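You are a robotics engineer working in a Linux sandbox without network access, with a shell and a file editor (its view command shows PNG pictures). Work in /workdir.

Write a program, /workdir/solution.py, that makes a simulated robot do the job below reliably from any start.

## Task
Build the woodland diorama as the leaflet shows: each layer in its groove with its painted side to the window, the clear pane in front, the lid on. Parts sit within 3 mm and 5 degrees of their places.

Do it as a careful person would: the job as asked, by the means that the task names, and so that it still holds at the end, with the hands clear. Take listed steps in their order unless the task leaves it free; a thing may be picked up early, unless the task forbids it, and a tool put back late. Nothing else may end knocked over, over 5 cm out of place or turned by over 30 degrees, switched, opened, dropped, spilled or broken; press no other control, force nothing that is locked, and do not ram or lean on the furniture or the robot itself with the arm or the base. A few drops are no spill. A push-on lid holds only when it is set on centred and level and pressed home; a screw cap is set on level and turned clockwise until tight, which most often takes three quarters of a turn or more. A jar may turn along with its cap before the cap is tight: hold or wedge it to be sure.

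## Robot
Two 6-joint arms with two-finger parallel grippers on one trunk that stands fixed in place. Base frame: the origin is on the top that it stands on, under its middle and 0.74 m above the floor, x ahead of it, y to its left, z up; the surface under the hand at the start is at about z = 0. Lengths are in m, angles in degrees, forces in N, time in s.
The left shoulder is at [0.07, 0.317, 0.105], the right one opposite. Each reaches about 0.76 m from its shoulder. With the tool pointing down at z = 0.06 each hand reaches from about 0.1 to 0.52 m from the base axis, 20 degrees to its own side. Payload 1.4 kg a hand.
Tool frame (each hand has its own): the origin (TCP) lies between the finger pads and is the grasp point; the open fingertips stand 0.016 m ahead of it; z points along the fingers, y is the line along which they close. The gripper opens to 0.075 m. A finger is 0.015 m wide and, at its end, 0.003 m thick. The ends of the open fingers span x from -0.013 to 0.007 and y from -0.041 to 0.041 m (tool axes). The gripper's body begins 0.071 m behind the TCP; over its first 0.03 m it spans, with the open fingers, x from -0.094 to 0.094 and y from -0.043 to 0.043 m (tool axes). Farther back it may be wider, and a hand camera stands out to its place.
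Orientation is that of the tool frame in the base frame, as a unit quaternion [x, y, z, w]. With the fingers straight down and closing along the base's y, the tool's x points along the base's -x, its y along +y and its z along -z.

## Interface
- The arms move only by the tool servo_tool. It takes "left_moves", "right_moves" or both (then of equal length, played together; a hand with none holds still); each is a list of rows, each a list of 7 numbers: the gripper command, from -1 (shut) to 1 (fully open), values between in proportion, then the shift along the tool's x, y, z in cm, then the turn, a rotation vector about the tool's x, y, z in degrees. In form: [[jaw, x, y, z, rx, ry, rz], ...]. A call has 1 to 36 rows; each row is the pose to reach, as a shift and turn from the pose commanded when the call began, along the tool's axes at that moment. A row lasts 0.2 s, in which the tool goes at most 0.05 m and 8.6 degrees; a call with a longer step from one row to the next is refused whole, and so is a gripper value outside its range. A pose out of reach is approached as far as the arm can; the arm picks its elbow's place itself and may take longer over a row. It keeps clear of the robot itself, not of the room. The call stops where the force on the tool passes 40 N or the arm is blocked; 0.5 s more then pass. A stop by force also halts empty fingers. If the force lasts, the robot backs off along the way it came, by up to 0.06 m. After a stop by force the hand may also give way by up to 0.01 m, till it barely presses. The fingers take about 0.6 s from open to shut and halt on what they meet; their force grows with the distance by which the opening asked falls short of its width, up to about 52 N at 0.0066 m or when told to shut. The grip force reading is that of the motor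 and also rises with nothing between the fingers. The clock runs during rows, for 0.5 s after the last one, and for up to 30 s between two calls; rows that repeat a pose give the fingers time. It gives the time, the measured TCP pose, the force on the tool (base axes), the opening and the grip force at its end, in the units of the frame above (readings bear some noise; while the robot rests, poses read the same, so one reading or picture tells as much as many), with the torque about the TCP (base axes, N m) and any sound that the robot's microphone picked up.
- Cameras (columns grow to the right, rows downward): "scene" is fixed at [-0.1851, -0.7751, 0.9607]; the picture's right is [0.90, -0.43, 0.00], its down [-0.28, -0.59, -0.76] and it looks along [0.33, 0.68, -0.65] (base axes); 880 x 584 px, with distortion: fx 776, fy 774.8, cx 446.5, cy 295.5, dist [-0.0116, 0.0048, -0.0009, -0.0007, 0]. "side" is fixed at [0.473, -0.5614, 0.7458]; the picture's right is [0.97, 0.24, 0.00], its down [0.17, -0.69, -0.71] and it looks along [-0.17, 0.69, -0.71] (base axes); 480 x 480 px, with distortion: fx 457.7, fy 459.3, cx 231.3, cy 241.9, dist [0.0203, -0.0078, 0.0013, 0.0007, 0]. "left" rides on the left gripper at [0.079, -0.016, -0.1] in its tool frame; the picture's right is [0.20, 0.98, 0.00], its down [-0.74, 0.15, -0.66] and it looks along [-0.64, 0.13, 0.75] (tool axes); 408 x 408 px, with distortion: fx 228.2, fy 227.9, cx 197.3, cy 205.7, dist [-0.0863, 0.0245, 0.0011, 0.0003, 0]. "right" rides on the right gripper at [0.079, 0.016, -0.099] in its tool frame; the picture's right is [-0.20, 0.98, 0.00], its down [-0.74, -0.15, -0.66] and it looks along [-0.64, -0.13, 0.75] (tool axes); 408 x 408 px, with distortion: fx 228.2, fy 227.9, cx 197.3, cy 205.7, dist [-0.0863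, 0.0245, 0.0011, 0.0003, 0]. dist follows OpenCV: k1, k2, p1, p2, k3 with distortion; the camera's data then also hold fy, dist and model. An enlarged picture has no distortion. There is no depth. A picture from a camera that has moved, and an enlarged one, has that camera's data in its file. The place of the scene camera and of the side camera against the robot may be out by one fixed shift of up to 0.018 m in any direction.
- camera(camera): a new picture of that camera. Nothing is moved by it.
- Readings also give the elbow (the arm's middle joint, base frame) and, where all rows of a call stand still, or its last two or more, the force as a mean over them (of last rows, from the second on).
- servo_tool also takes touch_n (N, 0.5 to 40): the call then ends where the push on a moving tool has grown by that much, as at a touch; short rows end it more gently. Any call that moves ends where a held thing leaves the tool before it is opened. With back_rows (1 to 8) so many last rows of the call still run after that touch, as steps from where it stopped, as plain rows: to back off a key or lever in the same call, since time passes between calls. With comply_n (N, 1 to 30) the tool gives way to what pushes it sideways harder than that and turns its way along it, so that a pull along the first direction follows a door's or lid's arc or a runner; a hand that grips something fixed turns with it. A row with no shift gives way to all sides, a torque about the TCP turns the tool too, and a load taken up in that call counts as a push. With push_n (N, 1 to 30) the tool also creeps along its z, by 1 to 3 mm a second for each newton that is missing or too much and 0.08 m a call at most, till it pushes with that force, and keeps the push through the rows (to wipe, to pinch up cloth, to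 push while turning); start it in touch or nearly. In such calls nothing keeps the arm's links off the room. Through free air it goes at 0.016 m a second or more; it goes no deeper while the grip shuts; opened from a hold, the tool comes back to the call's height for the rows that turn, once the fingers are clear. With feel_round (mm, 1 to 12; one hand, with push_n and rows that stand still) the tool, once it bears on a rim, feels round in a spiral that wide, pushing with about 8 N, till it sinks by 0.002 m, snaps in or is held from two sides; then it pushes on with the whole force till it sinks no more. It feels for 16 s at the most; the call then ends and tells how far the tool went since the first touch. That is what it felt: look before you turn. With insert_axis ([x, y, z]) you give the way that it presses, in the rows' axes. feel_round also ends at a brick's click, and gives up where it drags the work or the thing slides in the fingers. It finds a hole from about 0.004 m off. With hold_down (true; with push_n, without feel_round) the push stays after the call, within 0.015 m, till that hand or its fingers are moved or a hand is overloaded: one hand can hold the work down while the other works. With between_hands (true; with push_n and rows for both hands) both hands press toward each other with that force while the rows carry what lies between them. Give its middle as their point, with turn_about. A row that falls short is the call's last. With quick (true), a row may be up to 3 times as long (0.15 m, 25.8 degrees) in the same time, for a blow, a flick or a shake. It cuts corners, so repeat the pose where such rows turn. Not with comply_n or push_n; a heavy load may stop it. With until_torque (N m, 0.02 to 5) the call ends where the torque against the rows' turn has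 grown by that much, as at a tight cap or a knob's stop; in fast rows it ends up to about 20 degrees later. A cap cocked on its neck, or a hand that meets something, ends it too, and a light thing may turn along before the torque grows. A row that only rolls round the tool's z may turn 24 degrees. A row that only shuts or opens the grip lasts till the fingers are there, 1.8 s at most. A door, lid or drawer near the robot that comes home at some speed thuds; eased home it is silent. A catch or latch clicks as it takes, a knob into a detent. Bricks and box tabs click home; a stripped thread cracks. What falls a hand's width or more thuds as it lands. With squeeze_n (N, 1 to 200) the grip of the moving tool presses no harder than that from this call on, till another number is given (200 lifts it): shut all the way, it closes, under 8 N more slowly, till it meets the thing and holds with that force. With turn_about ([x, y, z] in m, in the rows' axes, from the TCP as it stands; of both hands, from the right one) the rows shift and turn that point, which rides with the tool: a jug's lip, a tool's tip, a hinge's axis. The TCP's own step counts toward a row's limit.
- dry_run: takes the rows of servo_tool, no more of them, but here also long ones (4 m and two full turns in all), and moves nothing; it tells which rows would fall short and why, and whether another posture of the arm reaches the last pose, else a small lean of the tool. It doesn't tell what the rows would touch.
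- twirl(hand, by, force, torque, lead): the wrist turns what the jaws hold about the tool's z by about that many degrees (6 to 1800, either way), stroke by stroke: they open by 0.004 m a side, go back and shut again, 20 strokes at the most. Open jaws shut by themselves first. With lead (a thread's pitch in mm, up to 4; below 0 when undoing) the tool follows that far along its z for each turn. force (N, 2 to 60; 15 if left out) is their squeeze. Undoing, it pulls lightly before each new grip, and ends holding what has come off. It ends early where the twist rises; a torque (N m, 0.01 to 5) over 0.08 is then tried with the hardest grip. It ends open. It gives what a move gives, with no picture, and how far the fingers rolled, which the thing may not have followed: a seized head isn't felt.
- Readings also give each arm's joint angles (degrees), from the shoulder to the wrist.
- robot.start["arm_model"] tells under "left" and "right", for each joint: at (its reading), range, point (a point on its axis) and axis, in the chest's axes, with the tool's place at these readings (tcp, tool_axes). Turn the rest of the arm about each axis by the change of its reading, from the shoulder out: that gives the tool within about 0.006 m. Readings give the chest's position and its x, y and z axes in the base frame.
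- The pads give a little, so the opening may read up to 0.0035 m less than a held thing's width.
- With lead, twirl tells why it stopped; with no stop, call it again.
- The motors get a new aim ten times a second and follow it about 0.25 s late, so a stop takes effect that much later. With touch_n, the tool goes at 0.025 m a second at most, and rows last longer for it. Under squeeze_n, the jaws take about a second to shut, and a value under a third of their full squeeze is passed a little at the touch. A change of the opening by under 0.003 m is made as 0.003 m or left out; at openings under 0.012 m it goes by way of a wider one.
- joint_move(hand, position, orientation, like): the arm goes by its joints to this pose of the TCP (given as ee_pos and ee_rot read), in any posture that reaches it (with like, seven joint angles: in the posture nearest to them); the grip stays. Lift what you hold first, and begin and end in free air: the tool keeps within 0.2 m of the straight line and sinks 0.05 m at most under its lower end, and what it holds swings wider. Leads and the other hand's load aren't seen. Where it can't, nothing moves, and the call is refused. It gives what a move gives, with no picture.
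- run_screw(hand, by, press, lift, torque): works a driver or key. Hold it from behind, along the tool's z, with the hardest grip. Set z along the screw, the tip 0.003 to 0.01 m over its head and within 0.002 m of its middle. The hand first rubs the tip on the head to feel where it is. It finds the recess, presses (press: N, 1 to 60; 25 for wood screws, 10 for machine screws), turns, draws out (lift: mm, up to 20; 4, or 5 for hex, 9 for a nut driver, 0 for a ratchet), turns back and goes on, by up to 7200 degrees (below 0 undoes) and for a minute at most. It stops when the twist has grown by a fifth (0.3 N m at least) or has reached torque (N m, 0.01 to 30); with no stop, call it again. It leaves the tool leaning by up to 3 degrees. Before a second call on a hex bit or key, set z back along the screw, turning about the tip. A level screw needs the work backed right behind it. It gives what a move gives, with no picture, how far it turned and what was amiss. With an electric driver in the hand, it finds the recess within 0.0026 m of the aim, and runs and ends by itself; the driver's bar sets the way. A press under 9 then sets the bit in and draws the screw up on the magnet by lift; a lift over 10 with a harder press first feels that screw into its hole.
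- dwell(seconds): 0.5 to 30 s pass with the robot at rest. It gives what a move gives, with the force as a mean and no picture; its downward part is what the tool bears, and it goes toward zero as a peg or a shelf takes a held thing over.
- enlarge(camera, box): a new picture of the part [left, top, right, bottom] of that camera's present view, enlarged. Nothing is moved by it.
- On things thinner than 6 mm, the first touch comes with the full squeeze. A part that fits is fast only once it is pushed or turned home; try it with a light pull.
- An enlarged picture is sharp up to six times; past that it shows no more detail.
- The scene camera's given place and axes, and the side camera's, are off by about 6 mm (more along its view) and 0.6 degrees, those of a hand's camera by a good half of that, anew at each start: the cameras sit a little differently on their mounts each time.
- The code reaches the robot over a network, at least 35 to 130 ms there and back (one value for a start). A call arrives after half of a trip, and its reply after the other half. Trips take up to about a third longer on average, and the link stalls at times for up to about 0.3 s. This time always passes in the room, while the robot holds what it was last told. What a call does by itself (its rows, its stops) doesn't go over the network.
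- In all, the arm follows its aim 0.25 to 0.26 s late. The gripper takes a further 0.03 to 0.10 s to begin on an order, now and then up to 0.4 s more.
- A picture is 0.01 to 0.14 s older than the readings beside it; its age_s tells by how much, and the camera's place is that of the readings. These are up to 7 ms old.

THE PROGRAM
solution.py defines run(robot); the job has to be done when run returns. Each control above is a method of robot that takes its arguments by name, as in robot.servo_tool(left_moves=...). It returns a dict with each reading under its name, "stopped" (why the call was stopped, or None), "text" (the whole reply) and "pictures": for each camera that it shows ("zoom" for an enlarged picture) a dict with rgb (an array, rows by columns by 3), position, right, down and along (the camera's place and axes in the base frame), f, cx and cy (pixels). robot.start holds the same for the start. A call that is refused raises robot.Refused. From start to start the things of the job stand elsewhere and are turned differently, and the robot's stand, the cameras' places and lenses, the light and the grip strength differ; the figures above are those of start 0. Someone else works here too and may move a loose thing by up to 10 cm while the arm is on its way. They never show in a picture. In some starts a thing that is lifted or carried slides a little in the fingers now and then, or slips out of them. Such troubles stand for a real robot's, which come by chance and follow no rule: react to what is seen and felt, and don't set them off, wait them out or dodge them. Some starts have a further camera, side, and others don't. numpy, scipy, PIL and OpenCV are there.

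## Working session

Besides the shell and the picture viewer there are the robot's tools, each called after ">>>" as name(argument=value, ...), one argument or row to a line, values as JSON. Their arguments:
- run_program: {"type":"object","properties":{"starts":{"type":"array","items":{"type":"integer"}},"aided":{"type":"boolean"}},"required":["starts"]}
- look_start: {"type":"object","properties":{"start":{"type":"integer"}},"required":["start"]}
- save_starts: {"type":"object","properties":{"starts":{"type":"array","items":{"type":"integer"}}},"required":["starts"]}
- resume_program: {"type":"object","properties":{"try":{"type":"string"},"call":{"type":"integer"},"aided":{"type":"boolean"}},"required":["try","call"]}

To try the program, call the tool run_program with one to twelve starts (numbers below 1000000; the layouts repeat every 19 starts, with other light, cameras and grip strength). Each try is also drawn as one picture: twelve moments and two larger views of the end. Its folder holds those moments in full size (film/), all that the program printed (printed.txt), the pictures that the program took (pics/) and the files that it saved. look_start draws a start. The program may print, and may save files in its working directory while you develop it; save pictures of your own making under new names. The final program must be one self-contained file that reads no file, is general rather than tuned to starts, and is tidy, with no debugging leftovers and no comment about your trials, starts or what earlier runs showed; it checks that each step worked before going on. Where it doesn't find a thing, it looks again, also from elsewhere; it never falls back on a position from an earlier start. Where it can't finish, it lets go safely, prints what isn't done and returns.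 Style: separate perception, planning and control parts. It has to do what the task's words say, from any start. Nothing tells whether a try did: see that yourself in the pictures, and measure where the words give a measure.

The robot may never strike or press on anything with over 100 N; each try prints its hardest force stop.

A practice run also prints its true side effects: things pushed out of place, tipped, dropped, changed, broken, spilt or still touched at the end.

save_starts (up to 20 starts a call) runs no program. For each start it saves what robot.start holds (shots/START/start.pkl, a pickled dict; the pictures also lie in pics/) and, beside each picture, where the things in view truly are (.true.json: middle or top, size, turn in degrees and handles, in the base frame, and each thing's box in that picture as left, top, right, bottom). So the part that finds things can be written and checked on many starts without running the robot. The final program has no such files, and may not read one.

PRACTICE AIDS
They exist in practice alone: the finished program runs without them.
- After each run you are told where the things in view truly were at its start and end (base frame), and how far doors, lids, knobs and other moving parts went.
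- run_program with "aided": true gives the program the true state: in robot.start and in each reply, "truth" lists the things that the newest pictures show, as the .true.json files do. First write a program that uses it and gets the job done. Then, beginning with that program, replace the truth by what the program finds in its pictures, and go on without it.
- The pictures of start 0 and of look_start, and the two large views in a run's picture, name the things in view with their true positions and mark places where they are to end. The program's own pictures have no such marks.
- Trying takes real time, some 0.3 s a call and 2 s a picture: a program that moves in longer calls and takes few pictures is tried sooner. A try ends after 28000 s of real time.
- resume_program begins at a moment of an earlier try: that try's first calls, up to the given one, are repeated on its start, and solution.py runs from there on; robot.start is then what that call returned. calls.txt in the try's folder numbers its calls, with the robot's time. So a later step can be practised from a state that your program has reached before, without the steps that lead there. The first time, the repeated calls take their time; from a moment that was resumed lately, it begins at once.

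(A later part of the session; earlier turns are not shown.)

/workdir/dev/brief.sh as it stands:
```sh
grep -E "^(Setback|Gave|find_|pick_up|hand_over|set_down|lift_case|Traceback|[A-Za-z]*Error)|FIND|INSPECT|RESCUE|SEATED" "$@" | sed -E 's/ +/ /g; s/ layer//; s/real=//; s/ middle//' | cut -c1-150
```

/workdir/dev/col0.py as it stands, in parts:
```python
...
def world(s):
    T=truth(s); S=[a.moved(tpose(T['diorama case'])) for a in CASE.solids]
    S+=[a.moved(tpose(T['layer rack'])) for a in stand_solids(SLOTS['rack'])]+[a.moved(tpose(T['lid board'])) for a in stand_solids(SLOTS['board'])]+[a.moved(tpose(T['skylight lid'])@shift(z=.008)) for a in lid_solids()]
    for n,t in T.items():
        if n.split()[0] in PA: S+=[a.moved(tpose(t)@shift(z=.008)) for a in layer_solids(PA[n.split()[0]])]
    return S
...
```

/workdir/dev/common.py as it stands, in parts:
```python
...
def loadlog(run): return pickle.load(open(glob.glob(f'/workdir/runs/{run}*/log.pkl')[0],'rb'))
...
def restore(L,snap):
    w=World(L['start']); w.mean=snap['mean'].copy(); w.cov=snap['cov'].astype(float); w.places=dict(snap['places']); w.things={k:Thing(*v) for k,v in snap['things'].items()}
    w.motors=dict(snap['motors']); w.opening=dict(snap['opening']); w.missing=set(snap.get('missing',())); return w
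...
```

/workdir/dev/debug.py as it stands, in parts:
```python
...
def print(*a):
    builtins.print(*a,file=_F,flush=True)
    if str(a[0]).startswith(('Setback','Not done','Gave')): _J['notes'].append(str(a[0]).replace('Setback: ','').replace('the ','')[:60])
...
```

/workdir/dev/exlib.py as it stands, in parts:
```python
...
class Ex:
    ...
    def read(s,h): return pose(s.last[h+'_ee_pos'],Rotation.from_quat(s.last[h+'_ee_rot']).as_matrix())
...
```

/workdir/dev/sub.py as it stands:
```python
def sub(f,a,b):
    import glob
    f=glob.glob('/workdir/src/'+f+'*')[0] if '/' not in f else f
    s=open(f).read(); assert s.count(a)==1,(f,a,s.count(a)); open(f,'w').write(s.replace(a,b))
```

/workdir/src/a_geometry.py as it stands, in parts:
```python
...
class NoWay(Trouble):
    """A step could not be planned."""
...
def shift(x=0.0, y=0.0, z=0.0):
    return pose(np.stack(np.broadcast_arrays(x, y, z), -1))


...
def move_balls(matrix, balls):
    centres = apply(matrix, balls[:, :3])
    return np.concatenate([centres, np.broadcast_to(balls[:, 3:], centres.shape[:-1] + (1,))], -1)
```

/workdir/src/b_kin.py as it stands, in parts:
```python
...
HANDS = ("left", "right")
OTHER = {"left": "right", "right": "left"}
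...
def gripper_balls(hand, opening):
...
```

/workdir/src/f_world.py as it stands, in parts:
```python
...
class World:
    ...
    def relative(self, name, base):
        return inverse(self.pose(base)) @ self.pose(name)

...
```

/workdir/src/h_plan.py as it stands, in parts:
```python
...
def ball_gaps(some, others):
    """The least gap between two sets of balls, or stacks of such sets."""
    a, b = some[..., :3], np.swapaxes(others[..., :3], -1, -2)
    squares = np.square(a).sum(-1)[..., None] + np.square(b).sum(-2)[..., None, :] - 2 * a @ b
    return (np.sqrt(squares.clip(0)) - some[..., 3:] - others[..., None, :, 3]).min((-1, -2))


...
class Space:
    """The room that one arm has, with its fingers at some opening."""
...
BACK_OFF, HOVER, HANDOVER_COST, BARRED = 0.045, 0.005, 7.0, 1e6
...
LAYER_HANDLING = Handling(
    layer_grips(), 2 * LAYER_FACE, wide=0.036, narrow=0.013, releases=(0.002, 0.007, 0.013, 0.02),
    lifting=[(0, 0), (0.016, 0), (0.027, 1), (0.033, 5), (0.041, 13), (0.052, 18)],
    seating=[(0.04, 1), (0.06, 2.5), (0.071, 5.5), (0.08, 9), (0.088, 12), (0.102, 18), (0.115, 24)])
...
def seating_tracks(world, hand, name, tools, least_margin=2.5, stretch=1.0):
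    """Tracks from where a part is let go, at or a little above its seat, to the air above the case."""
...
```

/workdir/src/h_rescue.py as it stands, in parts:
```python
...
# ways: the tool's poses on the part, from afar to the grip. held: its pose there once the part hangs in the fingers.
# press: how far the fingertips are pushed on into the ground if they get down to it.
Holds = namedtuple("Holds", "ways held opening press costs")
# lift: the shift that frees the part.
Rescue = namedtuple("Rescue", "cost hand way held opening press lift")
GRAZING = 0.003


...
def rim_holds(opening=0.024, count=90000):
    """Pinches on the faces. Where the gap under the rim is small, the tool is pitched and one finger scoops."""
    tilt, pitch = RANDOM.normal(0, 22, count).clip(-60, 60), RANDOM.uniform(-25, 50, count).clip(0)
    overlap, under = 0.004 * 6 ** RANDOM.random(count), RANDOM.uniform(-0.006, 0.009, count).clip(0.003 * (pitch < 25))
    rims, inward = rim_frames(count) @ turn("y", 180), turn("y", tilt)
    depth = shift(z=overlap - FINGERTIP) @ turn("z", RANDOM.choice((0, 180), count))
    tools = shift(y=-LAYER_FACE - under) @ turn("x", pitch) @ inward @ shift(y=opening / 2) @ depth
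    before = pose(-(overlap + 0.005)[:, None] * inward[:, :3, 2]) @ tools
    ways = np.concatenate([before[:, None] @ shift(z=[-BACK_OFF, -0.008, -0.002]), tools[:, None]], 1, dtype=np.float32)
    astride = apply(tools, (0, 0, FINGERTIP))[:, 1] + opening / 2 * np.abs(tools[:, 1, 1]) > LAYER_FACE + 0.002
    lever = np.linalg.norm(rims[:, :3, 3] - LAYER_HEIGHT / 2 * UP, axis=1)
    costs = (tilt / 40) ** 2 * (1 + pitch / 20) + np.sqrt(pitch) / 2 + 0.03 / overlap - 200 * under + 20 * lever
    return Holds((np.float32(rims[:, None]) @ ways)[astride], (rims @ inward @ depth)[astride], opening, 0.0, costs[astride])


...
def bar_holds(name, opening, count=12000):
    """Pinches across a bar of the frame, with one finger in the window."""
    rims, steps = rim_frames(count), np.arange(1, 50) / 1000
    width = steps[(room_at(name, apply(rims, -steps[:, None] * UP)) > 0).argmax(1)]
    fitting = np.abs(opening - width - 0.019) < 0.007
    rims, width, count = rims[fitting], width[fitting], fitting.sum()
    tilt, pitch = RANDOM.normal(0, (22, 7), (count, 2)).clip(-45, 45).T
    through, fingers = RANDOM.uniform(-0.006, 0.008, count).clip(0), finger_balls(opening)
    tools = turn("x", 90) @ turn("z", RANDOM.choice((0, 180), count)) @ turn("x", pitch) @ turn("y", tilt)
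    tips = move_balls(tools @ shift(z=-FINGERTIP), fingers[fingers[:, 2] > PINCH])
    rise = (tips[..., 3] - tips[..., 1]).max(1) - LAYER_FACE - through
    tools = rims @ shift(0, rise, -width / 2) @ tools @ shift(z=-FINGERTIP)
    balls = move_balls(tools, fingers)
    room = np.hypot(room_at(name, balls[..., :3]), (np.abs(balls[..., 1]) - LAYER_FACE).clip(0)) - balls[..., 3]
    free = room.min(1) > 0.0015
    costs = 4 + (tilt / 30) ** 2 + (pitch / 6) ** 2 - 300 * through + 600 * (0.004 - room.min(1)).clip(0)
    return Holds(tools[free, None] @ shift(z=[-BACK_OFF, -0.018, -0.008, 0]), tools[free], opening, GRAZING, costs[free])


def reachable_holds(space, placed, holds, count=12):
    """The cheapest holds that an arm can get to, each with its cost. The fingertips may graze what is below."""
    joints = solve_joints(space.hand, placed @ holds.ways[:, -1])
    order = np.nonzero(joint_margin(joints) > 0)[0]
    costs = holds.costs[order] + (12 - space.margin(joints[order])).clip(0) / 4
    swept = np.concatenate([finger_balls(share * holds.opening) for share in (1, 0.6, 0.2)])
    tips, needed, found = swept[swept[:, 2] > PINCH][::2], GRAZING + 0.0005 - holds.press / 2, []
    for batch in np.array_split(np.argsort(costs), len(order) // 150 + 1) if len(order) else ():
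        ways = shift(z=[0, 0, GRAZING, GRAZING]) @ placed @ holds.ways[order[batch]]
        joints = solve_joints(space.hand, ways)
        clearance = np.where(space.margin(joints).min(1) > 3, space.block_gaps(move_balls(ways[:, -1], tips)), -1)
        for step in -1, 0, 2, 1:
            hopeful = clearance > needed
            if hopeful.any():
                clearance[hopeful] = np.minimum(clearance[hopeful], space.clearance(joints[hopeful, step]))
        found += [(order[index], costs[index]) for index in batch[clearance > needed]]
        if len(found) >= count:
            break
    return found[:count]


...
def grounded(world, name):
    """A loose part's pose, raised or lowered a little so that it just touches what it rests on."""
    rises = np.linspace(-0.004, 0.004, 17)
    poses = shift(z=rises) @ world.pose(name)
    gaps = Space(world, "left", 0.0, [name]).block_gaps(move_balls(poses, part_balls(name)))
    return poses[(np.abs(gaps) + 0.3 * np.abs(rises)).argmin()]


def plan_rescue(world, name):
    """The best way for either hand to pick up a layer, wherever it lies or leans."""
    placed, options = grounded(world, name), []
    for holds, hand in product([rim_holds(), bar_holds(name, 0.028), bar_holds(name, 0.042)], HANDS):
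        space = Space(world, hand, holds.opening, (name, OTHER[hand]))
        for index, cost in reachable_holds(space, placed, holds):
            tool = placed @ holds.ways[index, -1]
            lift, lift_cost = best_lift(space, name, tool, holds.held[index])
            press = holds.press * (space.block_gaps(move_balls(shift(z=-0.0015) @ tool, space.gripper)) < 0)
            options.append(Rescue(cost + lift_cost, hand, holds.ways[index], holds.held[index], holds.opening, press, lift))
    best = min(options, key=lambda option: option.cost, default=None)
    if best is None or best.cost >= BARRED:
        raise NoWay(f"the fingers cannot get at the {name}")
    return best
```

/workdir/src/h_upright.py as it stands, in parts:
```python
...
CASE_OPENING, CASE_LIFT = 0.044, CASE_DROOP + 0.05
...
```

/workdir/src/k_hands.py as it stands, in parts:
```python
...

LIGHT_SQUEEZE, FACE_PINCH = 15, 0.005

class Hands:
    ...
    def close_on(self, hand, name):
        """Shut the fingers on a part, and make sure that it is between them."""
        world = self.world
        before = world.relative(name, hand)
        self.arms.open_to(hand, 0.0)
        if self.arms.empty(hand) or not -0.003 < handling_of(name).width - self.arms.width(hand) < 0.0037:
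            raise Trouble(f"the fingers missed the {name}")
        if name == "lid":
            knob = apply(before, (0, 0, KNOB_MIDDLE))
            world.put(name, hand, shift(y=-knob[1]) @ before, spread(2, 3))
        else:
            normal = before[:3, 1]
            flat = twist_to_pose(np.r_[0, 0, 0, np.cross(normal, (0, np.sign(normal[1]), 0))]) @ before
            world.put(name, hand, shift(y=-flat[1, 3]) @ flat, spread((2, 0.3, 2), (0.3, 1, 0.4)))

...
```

```bash
cd /workdir && grep -h "  grip" runs/03[45]*/debug.txt | awk '{print $(NF-1)}' | sort | uniq -c; for f in runs/019*/debug.txt runs/021*/debug.txt runs/035*/debug.txt; do awk -v f=$f '/RESCUE/{r=$0; n=0; s=""} /^pick_up/{on=1} /^(find_|Setback)/{if(on)print substr(f,6,11), substr(r,10,60), s, substr($0,1,30); on=0} on&&/call[0-9]+ /{w=$0; sub(/.* w /,"",w); if (w+0<0.02) s=s" "substr(w,1,5)}' $f; done | grep "open0.024" | cut -c1-170; grep -n -B12 "cannot be passed" runs/035_start11/debug.txt | head -30 | cut -c1-160
```

```text
      7 0.0029
     36 0.003
     18 0.0031
     54 0.0032
      4 0.0033
      3 0.0034
      3 0.0035
      3 0.0036
      1 0.0064
      1 0.0067
      5 0.023
      2 0.0231
      6 0.0232
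035_start10 1.2 left open0.024 tip[51  0 79] pitch0 p0 lift[ 0  0 13]  0.0  0.003 0.003 0.003 find_in_fingers ['blue layer',
035_start10 0.8 right open0.024 tip[ 2  0 78] pitch0 p0 lift[ 0  0 13]  0.003 0.003 0.003 find_in_fingers ['yellow layer
035_start11 1.8 left open0.024 tip[26  0 83] pitch0 p0 lift[-1  0  6]  0.0  0.011 0.009 0.009 Setback: the blue layer sticks
035_start11 1.0 left open0.024 tip[ 7  0 79] pitch0 p0 lift[-1  0  9]  0.0  0.008 0.009 0.008 Setback: the blue layer sticks
035_start11 1.5 left open0.024 tip[-43   0  68] pitch0 p0 lift[-2  0 13]  0.0  0.009 0.009 0.009 Setback: the blue layer sticks
035_start11 1.0 left open0.024 tip[-42   0  73] pitch0 p0 lift[ 0  0 13]  0.009 0.009 0.009 Setback: the blue layer sticks
035_start11 3.0 right open0.024 tip[11  0 92] pitch0 p0 lift[0 0 6]  0.01  0.003 0.002 find_in_fingers ['green layer'
035_start12 1.0 left open0.024 tip[ 1  0 77] pitch0 p0 lift[ 0  0 13]  0.0  0.003 0.003 0.003 find_in_fingers ['purple layer
035_start12 2.0 left open0.024 tip[42  0 78] pitch0 p0 lift[1 0 6]  0.0  0.003 0.003 0.003 find_in_fingers ['red layer', 
035_start13 0.9 left open0.024 tip[-33   0  76] pitch0 p0 lift[ 0  0 13]  0.0  0.003 0.003 0.003 find_in_fingers ['blue layer',
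035_start13 1.4 left open0.024 tip[30  0 76] pitch0 p0 lift[1 0 6]  0.0  0.009 0.009 0.009 Setback: the green layer stick
035_start13 1.9 left open0.024 tip[17  0 23] pitch5 p0 lift[1 0 9]  0.0  0.009 0.009 0.009 Setback: the green layer stick
035_start13 2.0 left open0.024 tip[-48   0  80] pitch0 p0 lift[1 0 6]  0.0  0.008 0.008 0.008 Setback: the green layer stick
035_start13 2.1 left open0.024 tip[-23   0  23] pitch6 p0 lift[1 0 9]  0.0  0.011 0.009 0.011 Setback: the green layer stick
035_start8/ 9.4 left open0.024 tip[11  0  9] pitch48 p0 lift[ 0  0 13]  0.0  0.0  Setback: the fingers missed th
035_start8/ 7.4 left open0.024 tip[-9  0 10] pitch31 p0 lift[-1  0 13]  0.0  Setback: the blue layer is not
035_start8/ 9.6 left open0.024 tip[4 0 6] pitch26 p0 lift[-1  0 13]  0.0  Setback: the blue layer is not
035_start8/ 1.0 left open0.024 tip[ 2  0 79] pitch0 p0 lift[ 0  0 13]  0.0  0.012 0.007 find_in_fingers ['green layer'
035_start9/ 1.2 left open0.024 tip[-37   0  78] pitch0 p0 lift[-1  0  9]  0.0  0.012 0.013 0.011 Setback: the blue layer sticks
035_start9/ 0.9 left open0.024 tip[-9  0 78] pitch0 p0 lift[-1  0  9]  0.0  0.010 0.011 0.009 Setback: the blue layer sticks
035_start9/ 1.0 left open0.024 tip[-32   0  77] pitch0 p0 lift[-1  0  9]  0.0  0.009 0.009 0.009 Setback: the blue layer sticks
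035_start9/ 1.2 left open0.024 tip[28  0 81] pitch0 p0 lift[-1  0  9]  0.0  0.009 0.009 0.008 Setback: the blue layer sticks
578-find_in_fingers ['purple layer', 'right'] t=605.7 real=842 call=239
579-      call240 left rows20 lag [-0.1 -0.2 -0.   0.6  0.5  0.6] strain 3.3 F [0.5, -0.2, 0.8] w 0.0 
580-      call241 right rows36 lag [ 0.  -0.3  0.3 -0.9  0.4 -0.9] strain 3.1 F [0.8, 1.1, 1.0] w 0.0252 
581-      call242 right rows3 lag [ 0.2 -0.3  0.1  0.5  0.1 -0.9] strain 1.3 F [1.1, 0.4, 0.1] w 0.0252 
582-      call243 left rows23 lag [-0.2 -0.2  0.2 -0.4  0.4  0.7] strain 2.2 F [0.5, -0.4, 1.0] w 0.0 
583-      call248 left rows11 lag [-0.3  0.1  0.1  0.5  1.1 -0.7] strain 2.0 F [1.1, 1.4, -1.1] w 0.0 
584-  FIND#12 purple layer InFingers 5 score 0.19 middle [281.9 -83.8 398.4] y [-0.06, -0.97, -0.24] z [-0.39, 0.24, -0.89] [  8.  -11.1  -8.4  -2.4  -0.7  -0.2
585-    fit#373 left purple layer 0.79 n171 c0.98/197 [-1.9 -2.6  1.2 -0.9  0.2 -0.4]
586-    fit#374 right purple layer 0.18 n230 c0.81/186 [ 0.2  0.2 -1.1  0.2  0.4  0.2]
587-    fit#375 scene purple layer 0.32 n279 c0.74/242 [ 0.3  4.5  2.9  0.6 -0.4  0.5]
588-    fit#376 side purple layer 0.55 n128 c0.86/299 [-2.   4.4  0.8 -0.5 -0.3  0.5]
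589-hand_over ['purple layer'] t=628.3 real=881 call=253
590:Setback: the purple layer cannot be passed to the other hand.
591-take_stock ['purple layer'] t=628.3 real=882 call=253
592-locate ['case'] t=628.3 real=882 call=253
593-    fit#377 scene case 0.80 n309 c0.94/238 [0.  0.  0.  0.  0.1 0.1]
594-    fit#378 right purple layer 0.65 n180 c0.96/182 [-3.7  5.1  6.7  0.5  0.8  0.5]
595-    fit#379 left purple layer 0.81 n166 c0.99/207 [ 3.7 -2.6  0.3  0.3 -0.2 -0.5]
596-hand_over ['purple layer'] t=628.3 real=887 call=256
597:Setback: the purple layer cannot be passed to the other hand.
598-take_stock ['purple layer'] t=628.3 real=888 call=256
599-locate ['case'] t=628.3 real=888 call=256
600-    fit#380 scene case 0.80 n321 c0.94/237 [0.  0.  0.  0.  0.1 0. ]
601-    fit#381 right purple layer 0.74 n182 c0.97/198 [-0.6  0.5  0.6  0.5  0.4 -0.1]
602-    fit#382 left purple layer 0.81 n157 c0.97/185 [ 0.5 -0.3  0.1  0.  -0.1  0. ]
603-hand_over ['purple layer'] t=628.3 real=891 call=259
604:Setback: the purple layer cannot be passed to the other hand.
605-take_stock ['purple layer'] t=628.3 real=893 call=259
606-locate ['case'] t=628.3 real=893 call=259
607-    fit#383 scene case 0.80 n321 c0.93/250 [0.  0.  0.  0.  0.1 0. ]
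```

```bash
cd /workdir && cat src/h_upright.py && cat > dev/t_c.py <<'EOF'
exec(open('/workdir/dev/common.py').read())
L=loadlog('035_start11'); world=restore(L,L['log'][382]['world']); name='purple layer'; giver='right'
taker, grips, wide = OTHER[giver], LAYER_HANDLING.grips, LAYER_HANDLING.wide
holding = world.relative(giver, name); print(holding, world.opening)
giver_space = Space(world, giver, wide, [taker])
room = ball_gaps(move_balls(grips.tools, gripper_balls(taker, wide)), move_balls(holding, giver_space.gripper))
seating = {hand: seating_tracks(world, hand, name, grips.tools)[0] for hand in HANDS}
print({h:(s<BARRED).sum() for h,s in seating.items()},(room>0.01).sum())
print({n:t.parent for n,t in world.things.items()})
EOF
python dev/t_c.py
```

```text
# ======================================================================
# Planning: standing the case up if it has been knocked over
# ======================================================================

CASE_OPENING, CASE_LIFT = 0.044, CASE_DROOP + 0.05


def between_stands(world):
    """The place for the case: within reach of both hands, with its window to the robot."""
    return on_table(0.3, np.mean([world.middle(stand)[1] for stand in SLOTS]), -90)


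def faces_robot(placed):
    return upright(placed) and placed[0, 1] > 0.7


def case_places(world, count=1500):
    """Free places where the case could stand, the best first, and their costs."""
    moves = RANDOM.normal(0, (0.05, 0.04, 50), (count, 3))
    costs = np.square(moves / (0.05, 0.04, 20)).clip(0, 6).sum(1) + HANDOVER_COST * (np.abs(moves[:, 2]) > 30)
    places, footprint = between_stands(world) @ on_table(*moves.T, HOVER), part_balls("case") * (1.2, 1.2, 1, 1)
    space = Space(world, "left", 0.0, ["case"])
    order = [index for index in np.argsort(costs) if space.block_gaps(move_balls(places[index], footprint)) > 0.004]
    return places[order], costs[order]


def case_holds(count=30000):
    """Pinches on the rim of a wall, if possible not on the window. Pitched fingers straighten the case as it rises."""
    quarter, flip = RANDOM.integers(4, size=count), RANDOM.choice((0, 180), count)
    offset, depth, tilt, pitch = RANDOM.uniform((-0.05, 0.012, -70, -30), (0.05, 0.025, 70, 30), (count, 4)).T
    walls = np.where(quarter % 2, RIB_FACE + WALL_OUTSIDE, END_INSIDE + END_OUTSIDE) / 2
    pinches = turn("z", 90 * quarter) @ shift(offset, walls, CASE_RIM - depth)
    tools = turn("z", flip) @ turn("y", 180 + tilt) @ shift(z=-PINCH)
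    costs = 60 * np.abs(offset) + 0.05 / depth + (tilt / 40) ** 2 + (pitch / 15) ** 2 + np.array([2, 0, 20, 0])[quarter]
    ways = (pinches @ turn("x", pitch) @ tools)[:, None] @ shift(z=[-0.07, -BACK_OFF, -0.01, 0])
    return Holds(ways, pinches @ tools, CASE_OPENING, 0.0, costs)


def plan_case_lift(world):
    """The best way for either hand to lift the case so that it can be stood up."""
    (places, place_costs), holds, options = case_places(world), case_holds(), []
    ways, lift = world.pose("case") @ holds.ways[:, [0, -1]], CASE_LIFT * UP
    for hand in HANDS:
        space, later = (Space(world, hand, holds.opening, [OTHER[hand], *names]) for names in ([], ["case"]))
        joints = solve_joints(hand, np.concatenate([ways, pose(lift) @ ways[:, 1:]], 1))
        margins = space.margin(joints).min(1)
        costs = holds.costs + (12 - margins).clip(0) / 4
        for index in np.nonzero(margins > 3)[0]:
            if all(costs[index] < option.cost for option in options) and space.clearance(joints[index, :2]).min() > 0.003:
                with suppress(NoWay):
                    cost = costs[index] + place_costs[setting_way(later, places @ holds.held[index], CASE_LIFT)[0]]
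                    options.append(Rescue(cost, hand, holds.ways[index], holds.held[index], holds.opening, 0.0, lift))
    if not options:
        raise NoWay("no grip stands the case up")
    return min(options, key=lambda option: option.cost)


def standing_way(world):
    """The tool's way down with the held case: to the best place that it can reach, or else straight down."""
    hand, below = world.holder("case"), shift(z=HOVER - world.outline("case")[:, 2].min()) @ world.pose("case")
    space = Space(world, hand, CASE_OPENING, [OTHER[hand], "case"])
    return setting_way(space, np.r_[case_places(world)[0], [below]] @ world.relative(hand, "case"), CASE_LIFT)[1]
[[ 0.9999  0.0036 -0.0104  0.022 ]
 [-0.0105  0.0213 -0.9997  0.0155]
 [-0.0034  0.9998  0.0213  0.0867]
 [ 0.      0.      0.      1.    ]] {'left': 0.0, 'right': 0.025}
{'left': np.int64(0), 'right': np.int64(81)} 145
{'case': None, 'rack': None, 'board': None, 'lid': 'board', 'leaflet': None, 'black layer': 'rack', 'yellow layer': 'rack', 'red layer': 'rack', 'green layer': 'rack', 'clear pane': 'board', 'teal layer': 'board', 'blue layer': 'left', 'purple layer': 'right'}
```

```bash
cd /workdir && sh dev/brief.sh runs/035_start7/debug.txt | cut -c1-130 | head -60; cat src/e_fallen.py
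```

```text
 INSPECT [-1.3 -3.1 0. 0. 0. 0.1]
Setback: DROP gree.
find_fallen ['green'] t=82.0 146 call=36
 FIND#0 green OnGround 4 score 0.08 [ 225.7 -100.3 1.6] y [0.01, -0.01, 1.0] z [-0.36, 0.93, 0.01]
 FIND#1 green OnGround 8 score 0.10 [ 224.9 -100.4 1.7] y [0.0, -0.0, 1.0] z [-0.37, 0.93, 0.0]
 RESCUE 3.6 left open0.042 tip[42 -3 87] pitch0 p3 lift[ 0 0 13]
pick_up ['green'] t=124.1 240 call=54
find_in_fingers ['green', 'left'] t=164.3 264 call=66
 FIND#2 green InFingers 5 score 0.15 [231.4 97.7 414.3] y [0.01, 0.99, -0.11] z [-0.54, 0.1, 0.84] [ 1.6 -2.1 -2.6 0.7 -0.7 -3.7]
hand_over ['green'] t=188.7 304 call=79
hand_over ['green'] t=228.8 348 call=94
 SEATED green [0. 0. 0. 0. 0. 0.]
Setback: DROP blac.
find_fallen ['black'] t=310.3 452 call=141
 FIND#3 black OnGround 4 score 0.03 [ 2.9 494.3 9.8] y [0.12, 0.03, -0.99] z [0.97, -0.2, 0.11]
 FIND#4 black OnGround 8 score 0.03 [ 0.8 416. 49.6] y [0.05, 0.93, 0.36] z [0.08, 0.36, -0.93]
 FIND#5 black OnGround 12 score 0.03 [ 3.1 420.8 53.6] y [0.12, 0.98, -0.15] z [0.05, 0.15, 0.99]
 FIND#6 black OnGround 4 score 0.06 [-95. 421.2 72.4] y [-0.67, 0.73, -0.1] z [0.74, 0.65, -0.17]
 FIND#7 black OnGround 8 score 0.06 [-96. 415.6 71.4] y [-0.67, 0.74, -0.07] z [0.74, 0.66, -0.12]
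Setback: the black is not where it was expected.
find_fallen ['black'] t=414.2 667 call=176
 FIND#8 black OnGround 4 score 0.10 [ 7.5 438.2 49.3] y [0.1, 0.9, -0.43] z [0.13, 0.42, 0.9]
 FIND#9 black OnGround 8 score 0.10 [ 7.1 436.5 46.7] y [0.09, 0.84, -0.53] z [0.15, 0.52, 0.84]
Setback: the black is not where it was expected.
find_fallen ['black'] t=454.1 749 call=193
 FIND#10 black OnGround 4 score 0.07 [-95. 422.8 74.4] y [0.9, 0.34, -0.28] z [0.43, -0.83, 0.36]
 FIND#11 black OnGround 8 score 0.10 [-11.1 445.2 68.2] y [-0.24, 0.96, -0.15] z [0.97, 0.23, -0.1]
 FIND#12 black OnGround 12 score 0.10 [ 13. 454.2 47.8] y [0.09, 0.88, -0.47] z [0.09, 0.46, 0.88]
Setback: the black is not where it was expected.
find_fallen ['black'] t=508.8 871 call=215
 FIND#13 black OnGround 4 score 0.09 [ 0.5 493.5 12.6] y [0.14, 0.06, -0.99] z [0.98, -0.17, 0.13]
 FIND#14 black OnGround 8 score 0.08 [ 4.4 490.1 10. ] y [0.16, -0.03, -0.99] z [-0.95, 0.25, -0.17]
Setback: the black is not where it was expected.
Gave up black
Setback: DROP lid.
find_fallen ['lid'] t=580.7 971 call=245
 FIND#15 lid OnGround 4 score 0.46 [ 316. -534.1 34.5] y [1.0, 0.05, -0.01] z [0.01, -0.0, 1.0]
 FIND#16 lid OnGround 8 score 0.42 [ 316.2 -533.8 34.7] y [-1.0, -0.04, 0.01] z [0.01, -0.0, 1.0]
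 SEATED lid [0. 0. 0. 0. 0. 0.]


# ======================================================================
# Perception: searching for a part that may be any way up
# ======================================================================

# Probes are points on a part's faces and edges, by turns. A face's probe has a material and no tangent,
# an edge's the reverse. floors tells how much each may speak against a pose, and weights how well it
# shows from each direction in a grid.
Probes = namedtuple("Probes", "points tangents materials floors weights")
BEARINGS, SEARCH_REACH, GROUND_CELL = 8, 0.39, 0.003


def face_probes(model, count):
    """Points on a model's surface with their normals and materials; thin sides and rare materials get their share."""
    points, materials = [], []
    for eye in model.middle + 3 * unit(RANDOM.normal(size=(200, 3))) * np.ptp(model.bounds, axis=0):
        rays = RANDOM.uniform(model.bounds[0], model.bounds[-1], (50, 3)) - eye
        depth, material = model.first_hit(eye, rays)
        points += list(eye + depth[material > GLASS, None] * rays[material > GLASS])
        materials += list(material[material > GLASS])
    odds = np.bincount(materials)[materials] ** -0.5
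    chosen = RANDOM.choice(len(odds), count, p=odds / odds.sum())
    normals = []
    for point in np.c_[points, np.ones(len(points))][chosen]:
        planes = min(model.planes, key=lambda planes: abs((planes @ point).max()))
        normals.append(planes[(planes @ point).argmax(), :3])
    return np.array(points)[chosen], np.array(normals), np.array(materials)[chosen]


def probes_of(model, view, count=300):
    points, normals, materials = face_probes(model, count)
    sight, faces, edges = Sight(view, [(model, np.eye(4))], [], np.zeros((0, 4))), [], []
    ways = unit(corners(*[range(-3, 4)] * 3) + (0.01, 0.02, 0.03))
    for way in ways:
        eye, across = model.middle + way * view.focal[0] / view.size[1], unit(np.cross(way, UP))
        faces.append((model.first_hit(eye, points - eye)[0] > 0.9999) * (normals @ way).clip(0, 0.6))
        shown = sight.borders(inverse(pose(eye, np.c_[across, np.cross(across, way), -way])))[0]
        edges.append(np.isin(range(len(model.points)), shown) * np.linalg.norm(np.cross(model.tangents, way), axis=1))
    marks = np.resize(RANDOM.permutation(np.nonzero(np.mean(edges, 0) > 0.1)[0]), count)
    areas = np.ptp(model.bounds, axis=0).min() / np.ptp(model.bounds, axis=0)
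    weights = np.hstack([part / (part.mean(1, keepdims=True) + 0.01) * np.cbrt(np.abs(ways) @ areas)[:, None]
                         for part in (np.array(faces), np.array(edges)[:, marks])])
    floors = np.r_[np.where(np.abs(normals) @ areas > 0.2, -1, -0.05), -np.ones(count)]
    order = np.arange(2 * count).reshape(2, -1).T.ravel()
    return Probes(np.r_[points, model.points[marks]][order], np.r_[0 * points, model.tangents[marks]][order],
                  np.r_[materials, 0 * materials][order], np.float32(floors[order]), np.float32(weights[:, order]))


def edge_maps(view, faintest):
    """For each bearing, how clearly a picture shows an edge that runs that way."""
    down, right = np.gradient(np.log(cv2.GaussianBlur(view.smooth, (0, 0), 0.7) + 25), axis=(0, 1))
    doubled = cv2.GaussianBlur(np.dstack([(down ** 2 - right ** 2).mean(2), -2 * (right * down).mean(2)]), (0, 0), 0.7)
    contrast, bearing = np.linalg.norm(doubled, axis=2), np.arctan2(doubled[..., 1], doubled[..., 0])
    crest = (2 * contrast / (cv2.dilate(contrast, np.ones((3, 3))) + 1e-12)).clip(0, 1)
    strength = crest * contrast / (contrast + faintest ** 2)
    return [strength * (3 * np.cos(bearing - 2 * np.pi * k / BEARINGS) - 1.7).clip(0, 1) for k in range(BEARINGS)]


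class Clues:
    """Where a picture without distortion shows edges and materials that the known bodies do not account for."""

    def __init__(self, sight, camera, bodies, probes):
        view, self.probes, self.kinds = sight.view, probes, np.unique(probes.materials[::2])
        self.size, self.focal, self.eye, rays = view.size, view.focal[0], camera[:3, 3], view.rays(2)
        self.projection = np.r_[np.c_[np.diag(view.focal), view.centre + 0.5], [UP]] @ inverse(camera)[:3]
        hits = first_hit(bodies, self.eye, rays.reshape(-1, 3) @ camera[:3, :3].T)
        depth, known = (cv2.resize(np.float32(values.reshape(rays.shape[:2]).clip(0, 99)), tuple(view.size),
                                   interpolation=cv2.INTER_NEAREST) for values in hits)
        self.depth = np.pad(np.where(sight.robot_mask(), -1, depth)[1:-1, 1:-1], 1)
        tones, printed, near = tone(view.smooth), 0.8 * np.isin(known, (PAPER, SCENERY)), np.ones((7, 7))
        outlined = (cv2.morphologyEx(known, cv2.MORPH_GRADIENT, near) > 0) | (depth - cv2.erode(depth, near) > 0.02)
        # The table may look just like plywood.
        known[known == BACKGROUND] = PLYWOOD
        coloured = np.max([likeness(tones, kind) * cv2.dilate(np.uint8(known == kind), near)
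                           for kind in set(np.unique(known)) - {SCENERY}] + [printed], 0)
        # A thin painted rim is blurred with its lighter surroundings.
        restored = tone((view.smooth - 0.7 * cv2.morphologyEx(view.smooth, cv2.MORPH_BLACKHAT, np.ones((5, 5)))).clip(0))
        colours = [np.maximum(likeness(tones, kind, 2), likeness(restored, kind, 2)) for kind in self.kinds]
        edges = edge_maps(view, 0.008 if COPPER in self.kinds else 0.015)
        self.found = np.dstack([np.uint8(255 * clue) for clue in edges + colours])
        self.expected = np.dstack([np.uint8(255 * np.maximum(0.8 * outlined, printed))] * BEARINGS
                                  + [np.uint8(255 * coloured)] * len(colours))
        self.evidence = None

    def soften(self, site, radius):
        """Let each clue count within some distance. Edges count for less where there are many."""
        size = 2 * int(radius * self.focal / np.linalg.norm(self.eye - site)) + 1
        found = cv2.blur(cv2.dilate(self.found, np.ones((size, size))), (size, size))
        chance = cv2.blur(found, (4 * size + 21,) * 2) * (np.arange(found.shape[2]) < BEARINGS)
        worth = 150 - np.maximum(self.expected, chance) // 5 * 2
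        self.evidence = np.int8(np.int16(cv2.multiply(found, worth, scale=1 / 255)) - 50)

    def at(self, pixels, depths, channels):
        """The evidence at some places in the picture, from -0.5 to 1; none where they are hidden."""
        columns, rows = (np.int32(values.clip(0, size - 1)) for values, size in zip(pixels, self.size.tolist()))
        index = rows * int(self.size[0]) + columns
        shown = (depths < self.depth.take(index) + 0.004) & (depths > 0.03)
        return self.evidence.take(index * self.evidence.shape[2] + channels) * shown * np.float32(0.01)

    def material_at(self, points, material):
        x, y, depths = self.projection[:, :3] @ points.T + self.projection[:, 3:]
        return self.at((x, y) / depths.clip(0.01), depths, BEARINGS + list(self.kinds).index(material))

    def support(self, poses, count):
        """How well the picture suits each of some poses, judged at so many probes."""
        probes, onto = self.probes, np.float32(self.projection @ poses).transpose(1, 0, 2)
        points = onto @ np.float32(np.c_[probes.points[:count], np.ones(count)].T)
        depths, tangents = points[2].clip(0.01), onto[..., :3] @ np.float32(probes.tangents[1:count:2].T)
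        pixels = points[:2] / depths
        right, down = tangents[:2] - pixels[..., 1::2] * tangents[2]
        channels = np.tile(BEARINGS + np.int32(np.searchsorted(self.kinds, probes.materials[:count])), (len(poses), 1))
        channels[:, 1::2] = np.int32(np.arctan2(down, right) * (BEARINGS / np.pi) + (BEARINGS + 0.5)) % BEARINGS
        ways = unit(np.einsum("nji,nj->ni", poses[:, :3, :3], self.eye - poses[:, :3, 3]) - probes.points.mean(0))
        weights = probes.weights[np.int32(3 * ways + 3.5) @ (49, 7, 1), :count]
        return (np.maximum(self.at(pixels, depths, channels), probes.floors[:count]) * weights).mean(1)


class OnGround:
    """Where a part may have come to rest among the known bodies round a site."""

    def __init__(self, model, bodies, site):
        self.model, self.site, self.steps = model, site, np.arange(-SEARCH_REACH, SEARCH_REACH, GROUND_CELL)
        eye = site + 100 * UP
        depth = first_hit(bodies, eye, site + corners(self.steps, self.steps, [0]) - eye)[0]
        heights = np.float32(100 * (1 - depth.clip(0, 1))).reshape(len(self.steps), -1)
        self.least, self.most = cv2.erode(heights, np.ones((3, 3))), cv2.dilate(heights, np.ones((3, 3)))

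    def above(self, points, heights):
        cells = np.int32((points[..., :2] - self.site[:2] + SEARCH_REACH) / GROUND_CELL + 0.5).clip(0, len(heights) - 1)
        return points[..., 2] - heights[cells[..., 0], cells[..., 1]]

    def throws(self, all_clues, size=5000):
        """Batches of random poses: any way up where the part's paint shows, and about flat anywhere."""
        probes = all_clues[0].probes
        paint = max(set(probes.materials[::2]) - {PLYWOOD}, key=list(probes.materials).count)
        cells = self.site + corners(self.steps[::2], self.steps[::2], np.arange(0.002, 0.2, 0.007))
        odds = sum(clues.material_at(cells, paint).clip(-0.1) for clues in all_clues).clip(1e-3).astype(float) ** 4
        odds *= self.above(cells, self.least) > 0
        for spots in RANDOM.choice(cells, (12, size), p=odds / odds.sum()):
            yaw, tip, roll = RANDOM.uniform(0, 360, (3, size))
            roll[::2] -= roll[::2] % 90
            yield (pose(spots) @ turn("z", yaw) @ turn("x", tip) @ turn("y", roll)
                   @ pose(-RANDOM.choice(probes.points[probes.materials == paint], size)))
        for spots in RANDOM.normal(self.site, 0.1, (30, size, 3)):
            yaw, spin = RANDOM.uniform(0, 360, (2, size))
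            over = RANDOM.choice(both(90), size) * (np.ptp(self.model.bounds, axis=0).argmin() == 1)
            poses = (pose(spots) @ turn("z", yaw) @ turn("x", RANDOM.normal(0, 9, size)) @ turn("z", spin)
                     @ turn("x", over) @ pose(-self.model.middle))
            yield shift(z=-self.above(apply(poses, probes.points[:40]), self.least).min(1)) @ poses

    def misfit(self, poses, points):
        """How much some poses sink into things, lack a rest on some side, or are far from the site."""
        points, middles = apply(poses, points), apply(poses, self.model.middle)
        sunk = (-self.above(points, self.least) / 0.004 - 0.3).clip(0, 1).mean(1)
        gaps, spokes = self.above(points, self.most).clip(0), (points - middles[:, None])[..., :2]
        unsteady = np.max([(gaps + (spokes @ way).clip(0)).min(1) for way in circle(1)[::2]], 0)
        return (3 * sunk + (30 * gaps.min(1) - 0.06).clip(0, 0.5) + (3 * unsteady - 0.02).clip(0, 0.05)
                + 0.4 * np.square(middles - self.site)[:, :2].sum(1))


class InFingers:
    """Where a part may be that was last known to be pinched at some point."""

    def __init__(self, last, pinch):
        self.last, self.site = last, pinch

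    def throws(self, _, size=5000):
        for width in np.geomspace(0.003, 0.015, 6):
            yield pose(self.site) @ jolts(width, size, 40) @ pose(-self.site) @ self.last

    def misfit(self, poses, _):
        return gap(self.last, poses)[1] / 15000


def jolts(width, count, turn_per_metre=25):
    """Random small moves."""
    twists = RANDOM.normal(size=(count, 6)) * width * RANDOM.uniform(0.2, 1, (count, 1))
    return pose(twists[:, :3], Rotation.from_rotvec(turn_per_metre * twists[:, 3:]).as_matrix())


def best_distinct(model, poses, scores, count):
    """The best poses that differ from each other."""
    poses, kept = poses[np.argsort(-scores)[:5000]], []
    places = apply(poses, model.bounds[[0, 3, 5, 6]])
    while len(kept) < count and len(poses):
        kept.append(poses[0])
        apart = np.abs(places - places[0]).max((1, 2)) > 0.01
        poses, places = poses[apart], places[apart]
    return np.array(kept, float)


def likeliest_pose(model, all_clues, prior):
    """Throw a part at random, and let the best throws creep to where they suit the clues. Gives a score too."""
    def rate(poses, count):
        return sum(clues.support(poses, count) for clues in all_clues) / len(all_clues)

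    flips = [turn("y", quarter) @ turn("z", half) for quarter in (0, 90, 180, 270) for half in (0, 180)] + [turn("z", 90)]
    poses = scores = None
    for size, radius, count in (400, 0.005, 80), (150, 0.003, 120), (50, 0.0015, 300), (12, 0.0007, 600):
        for clues in all_clues:
            clues.soften(prior.site, radius)
        if poses is None:
            poses, scores = map(np.concatenate, zip(*[(np.float32(batch), rate(batch, 50))
                                                      for batch in prior.throws(all_clues)]))
        poses = best_distinct(model, poses, scores, size)
        for stride in np.geomspace(1.5 * radius + 0.002, 0.4 * radius + 0.0002, 10 + count // 50):
            moves = pose(model.middle) @ np.r_[flips, jolts(stride, 24)] @ pose(-model.middle)
            trials = (poses[:, None] @ moves).reshape(-1, 4, 4)
            scores = (rate(trials, count) - prior.misfit(trials, all_clues[0].probes.points[1:count:2])).reshape(len(poses), -1)
            poses, scores = trials[np.arange(len(poses)) * len(moves) + scores.argmax(1)], scores.max(1)
    return poses[scores.argmax()], scores.max()
```

```bash
cd /workdir && python - <<'EOF'
exec(open('/workdir/dev/sub.py').read())
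sub('h_r','''def reachable_holds(space, placed, holds, count=12):
    """The cheapest holds that an arm can get to, each with its cost. The fingertips may graze what is below."""''','''def reachable_holds(space, placed, holds, room, count=12):
    """The cheapest holds that an arm can get to and close on with some room, each with its cost.

    The fingertips may graze what is below.
    """''')
sub('h_r','GRAZING + 0.0005 - holds.press / 2','room + 0.0005 - holds.press / 2')
sub('h_r','shift(z=[0, 0, GRAZING, GRAZING])','shift(z=[0, 0, room, room])')
sub('h_r','''def plan_rescue(world, name):
    """The best way for either hand to pick up a layer, wherever it lies or leans."""
    placed, options = grounded(world, name), []
    for holds, hand in product([rim_holds(), bar_holds(name, 0.028), bar_holds(name, 0.042)], HANDS):
        space = Space(world, hand, holds.opening, (name, OTHER[hand]))
        for index, cost in reachable_holds(space, placed, holds):
''','''def rescues(world, name, room):
    """Ways for either hand to pick up a layer, wherever it lies or leans."""
    placed = grounded(world, name)
    for holds, hand in product([rim_holds(), bar_holds(name, 0.028), bar_holds(name, 0.042)], HANDS):
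        space = Space(world, hand, holds.opening, (name, OTHER[hand]))
        for index, cost in reachable_holds(space, placed, holds, room):
''')
sub('h_r','''            options.append(Rescue(cost + lift_cost, hand, holds.ways[index], holds.held[index], holds.opening, press, lift))
    best = min(options, key=lambda option: option.cost, default=None)
    if best is None or best.cost >= BARRED:
        raise NoWay(f"the fingers cannot get at the {name}")
    return best
''','''            yield Rescue(cost + lift_cost, hand, holds.ways[index], holds.held[index], holds.opening, holds.widest, press, lift)


def plan_rescue(world, name):
    """The best way to pick up a layer; one with little room for the fingers only if there is no other."""
    for room in 0.003, 0.0015, 0.0:
        best = min(rescues(world, name, room), key=lambda option: option.cost, default=None)
        if best is not None and best.cost < BARRED:
            return best
    raise NoWay(f"the fingers cannot get at the {name}")
''')
sub('h_r','''# press: how far the fingertips are pushed on into the ground if they get down to it.
Holds = namedtuple("Holds", "ways held opening press costs")''','''# widest: fingers that shut no farther have caught something else as well.
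# press: how far the fingertips are pushed on into the ground if they get down to it.
Holds = namedtuple("Holds", "ways held opening widest press costs")''')
sub('h_r','"cost hand way held opening press lift"','"cost hand way held opening widest press lift"')
sub('h_r','GRAZING = 0.003\n','GRAZING, FACE_PINCH = 0.003, 0.0055\n')
sub('h_r','''    return Holds((np.float32(rims[:, None]) @ ways)[astride], (rims @ inward @ depth)[astride], opening, 0.0, costs[astride])''','''    return Holds((np.float32(rims[:, None]) @ ways)[astride], (rims @ inward @ depth)[astride],
                 opening, FACE_PINCH, 0.0, costs[astride])''')
sub('h_r','tools[free], opening, GRAZING, costs[free])','tools[free], opening, opening, GRAZING, costs[free])')
sub('h_u','CASE_OPENING, 0.0, costs)','CASE_OPENING, CASE_OPENING, 0.0, costs)')
sub('h_u','holds.opening, 0.0, lift))','holds.opening, holds.widest, 0.0, lift))')
sub('k_','LIGHT_SQUEEZE, FACE_PINCH = 15, 0.005','LIGHT_SQUEEZE = 15')
sub('k_','not -0.003 < handling_of','not -0.0015 < handling_of')
EOF
grep -n "def look" -A32 src/g_eyes.py; grep -n "def lacking" -B2 -A14 src/f_world.py; awk '{ if (length($0)>128) print FILENAME": "FNR": "length($0)}' src/*.py
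```

```text
56:    def look(self, names, cameras, wanted=1, fewest_marks=FEWEST_MARKS):
57-        """Look with one camera after another until each thing was seen often enough.
58-
59-        Gives for each thing whether it is where expected, or None if no camera could tell.
60-        """
61-        verdicts = {name: [] for name in names}
62-        for camera in cameras:
63-            lacking = [name for name in names if sum(verdicts[name]) < wanted]
64-            if any(self.marks_in_view(camera, name) >= fewest_marks for name in lacking):
65-                view = self.close_up(camera, names)
66-                for name in names:
67-                    verdict = self.measure(view, name, fewest_marks)
68-                    verdicts[name] += [] if verdict is None else [verdict]
69-        return [any(found) if found else None for found in verdicts.values()]
70-
71-    def search(self, view, name):
72-        """Search a whole picture for a thing that stands on the table, with what rides on it."""
73-        trial = self.world.fork()
74-        if name not in trial.things:
75-            trial.put(name, None, np.eye(4), ON_TABLE)
76-            for slot in UNKNOWN_LAYERS:
77-                if slot[0] == name:
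78-                    trial.put(slot, name, UNKNOWN_LAYERS[slot], IN_SLOT)
79-            if name == "board":
80-                trial.put("lid", name, LID_ON_BOARD, ON_TABLE / 3)
81-        best, best_merit = None, 0.0
82-        yaws = np.arange(-110, -69, YAW_STEP) if name == "leaflet" else np.arange(0, 360, YAW_STEP)
83-        for place in likely_places(trial.sight(view, name), trial.camera_pose(view.camera), yaws):
84-            trial.put(name, None, place, ON_TABLE)
85-            fit = trial.fit(view, name, quick=True)
86-            if fit.count > 5 * FEWEST_MARKS and fit.score > GOOD_FIT + 0.12 * (name == "leaflet"):
87-                merit = trial.sight(view, name).merit(fit) + 0.1 * (place[0, 1] > 0)
88-                if merit > max(best_merit, 1.18):
131-
132-    @contextmanager
133:    def lacking(self, name):
134-        """For a while, a thing may be anywhere."""
135-        thing = self.things.pop(name)
136-        self.missing.add(name)
137-        try:
138-            yield
139-        finally:
140-            self.things[name] = thing
141-            self.missing.discard(name)
142-
143-    def outline(self, name):
144-        return apply(self.pose(name), FALLEN_MODELS.get(name, MODELS[name]).bounds)
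145-
146-    def middle(self, name):
147-        return self.outline(name).mean(0)
src/e_edges.py: 182: 129
src/h_rescue.py: 69: 130
src/h_upright.py: 54: 132
```

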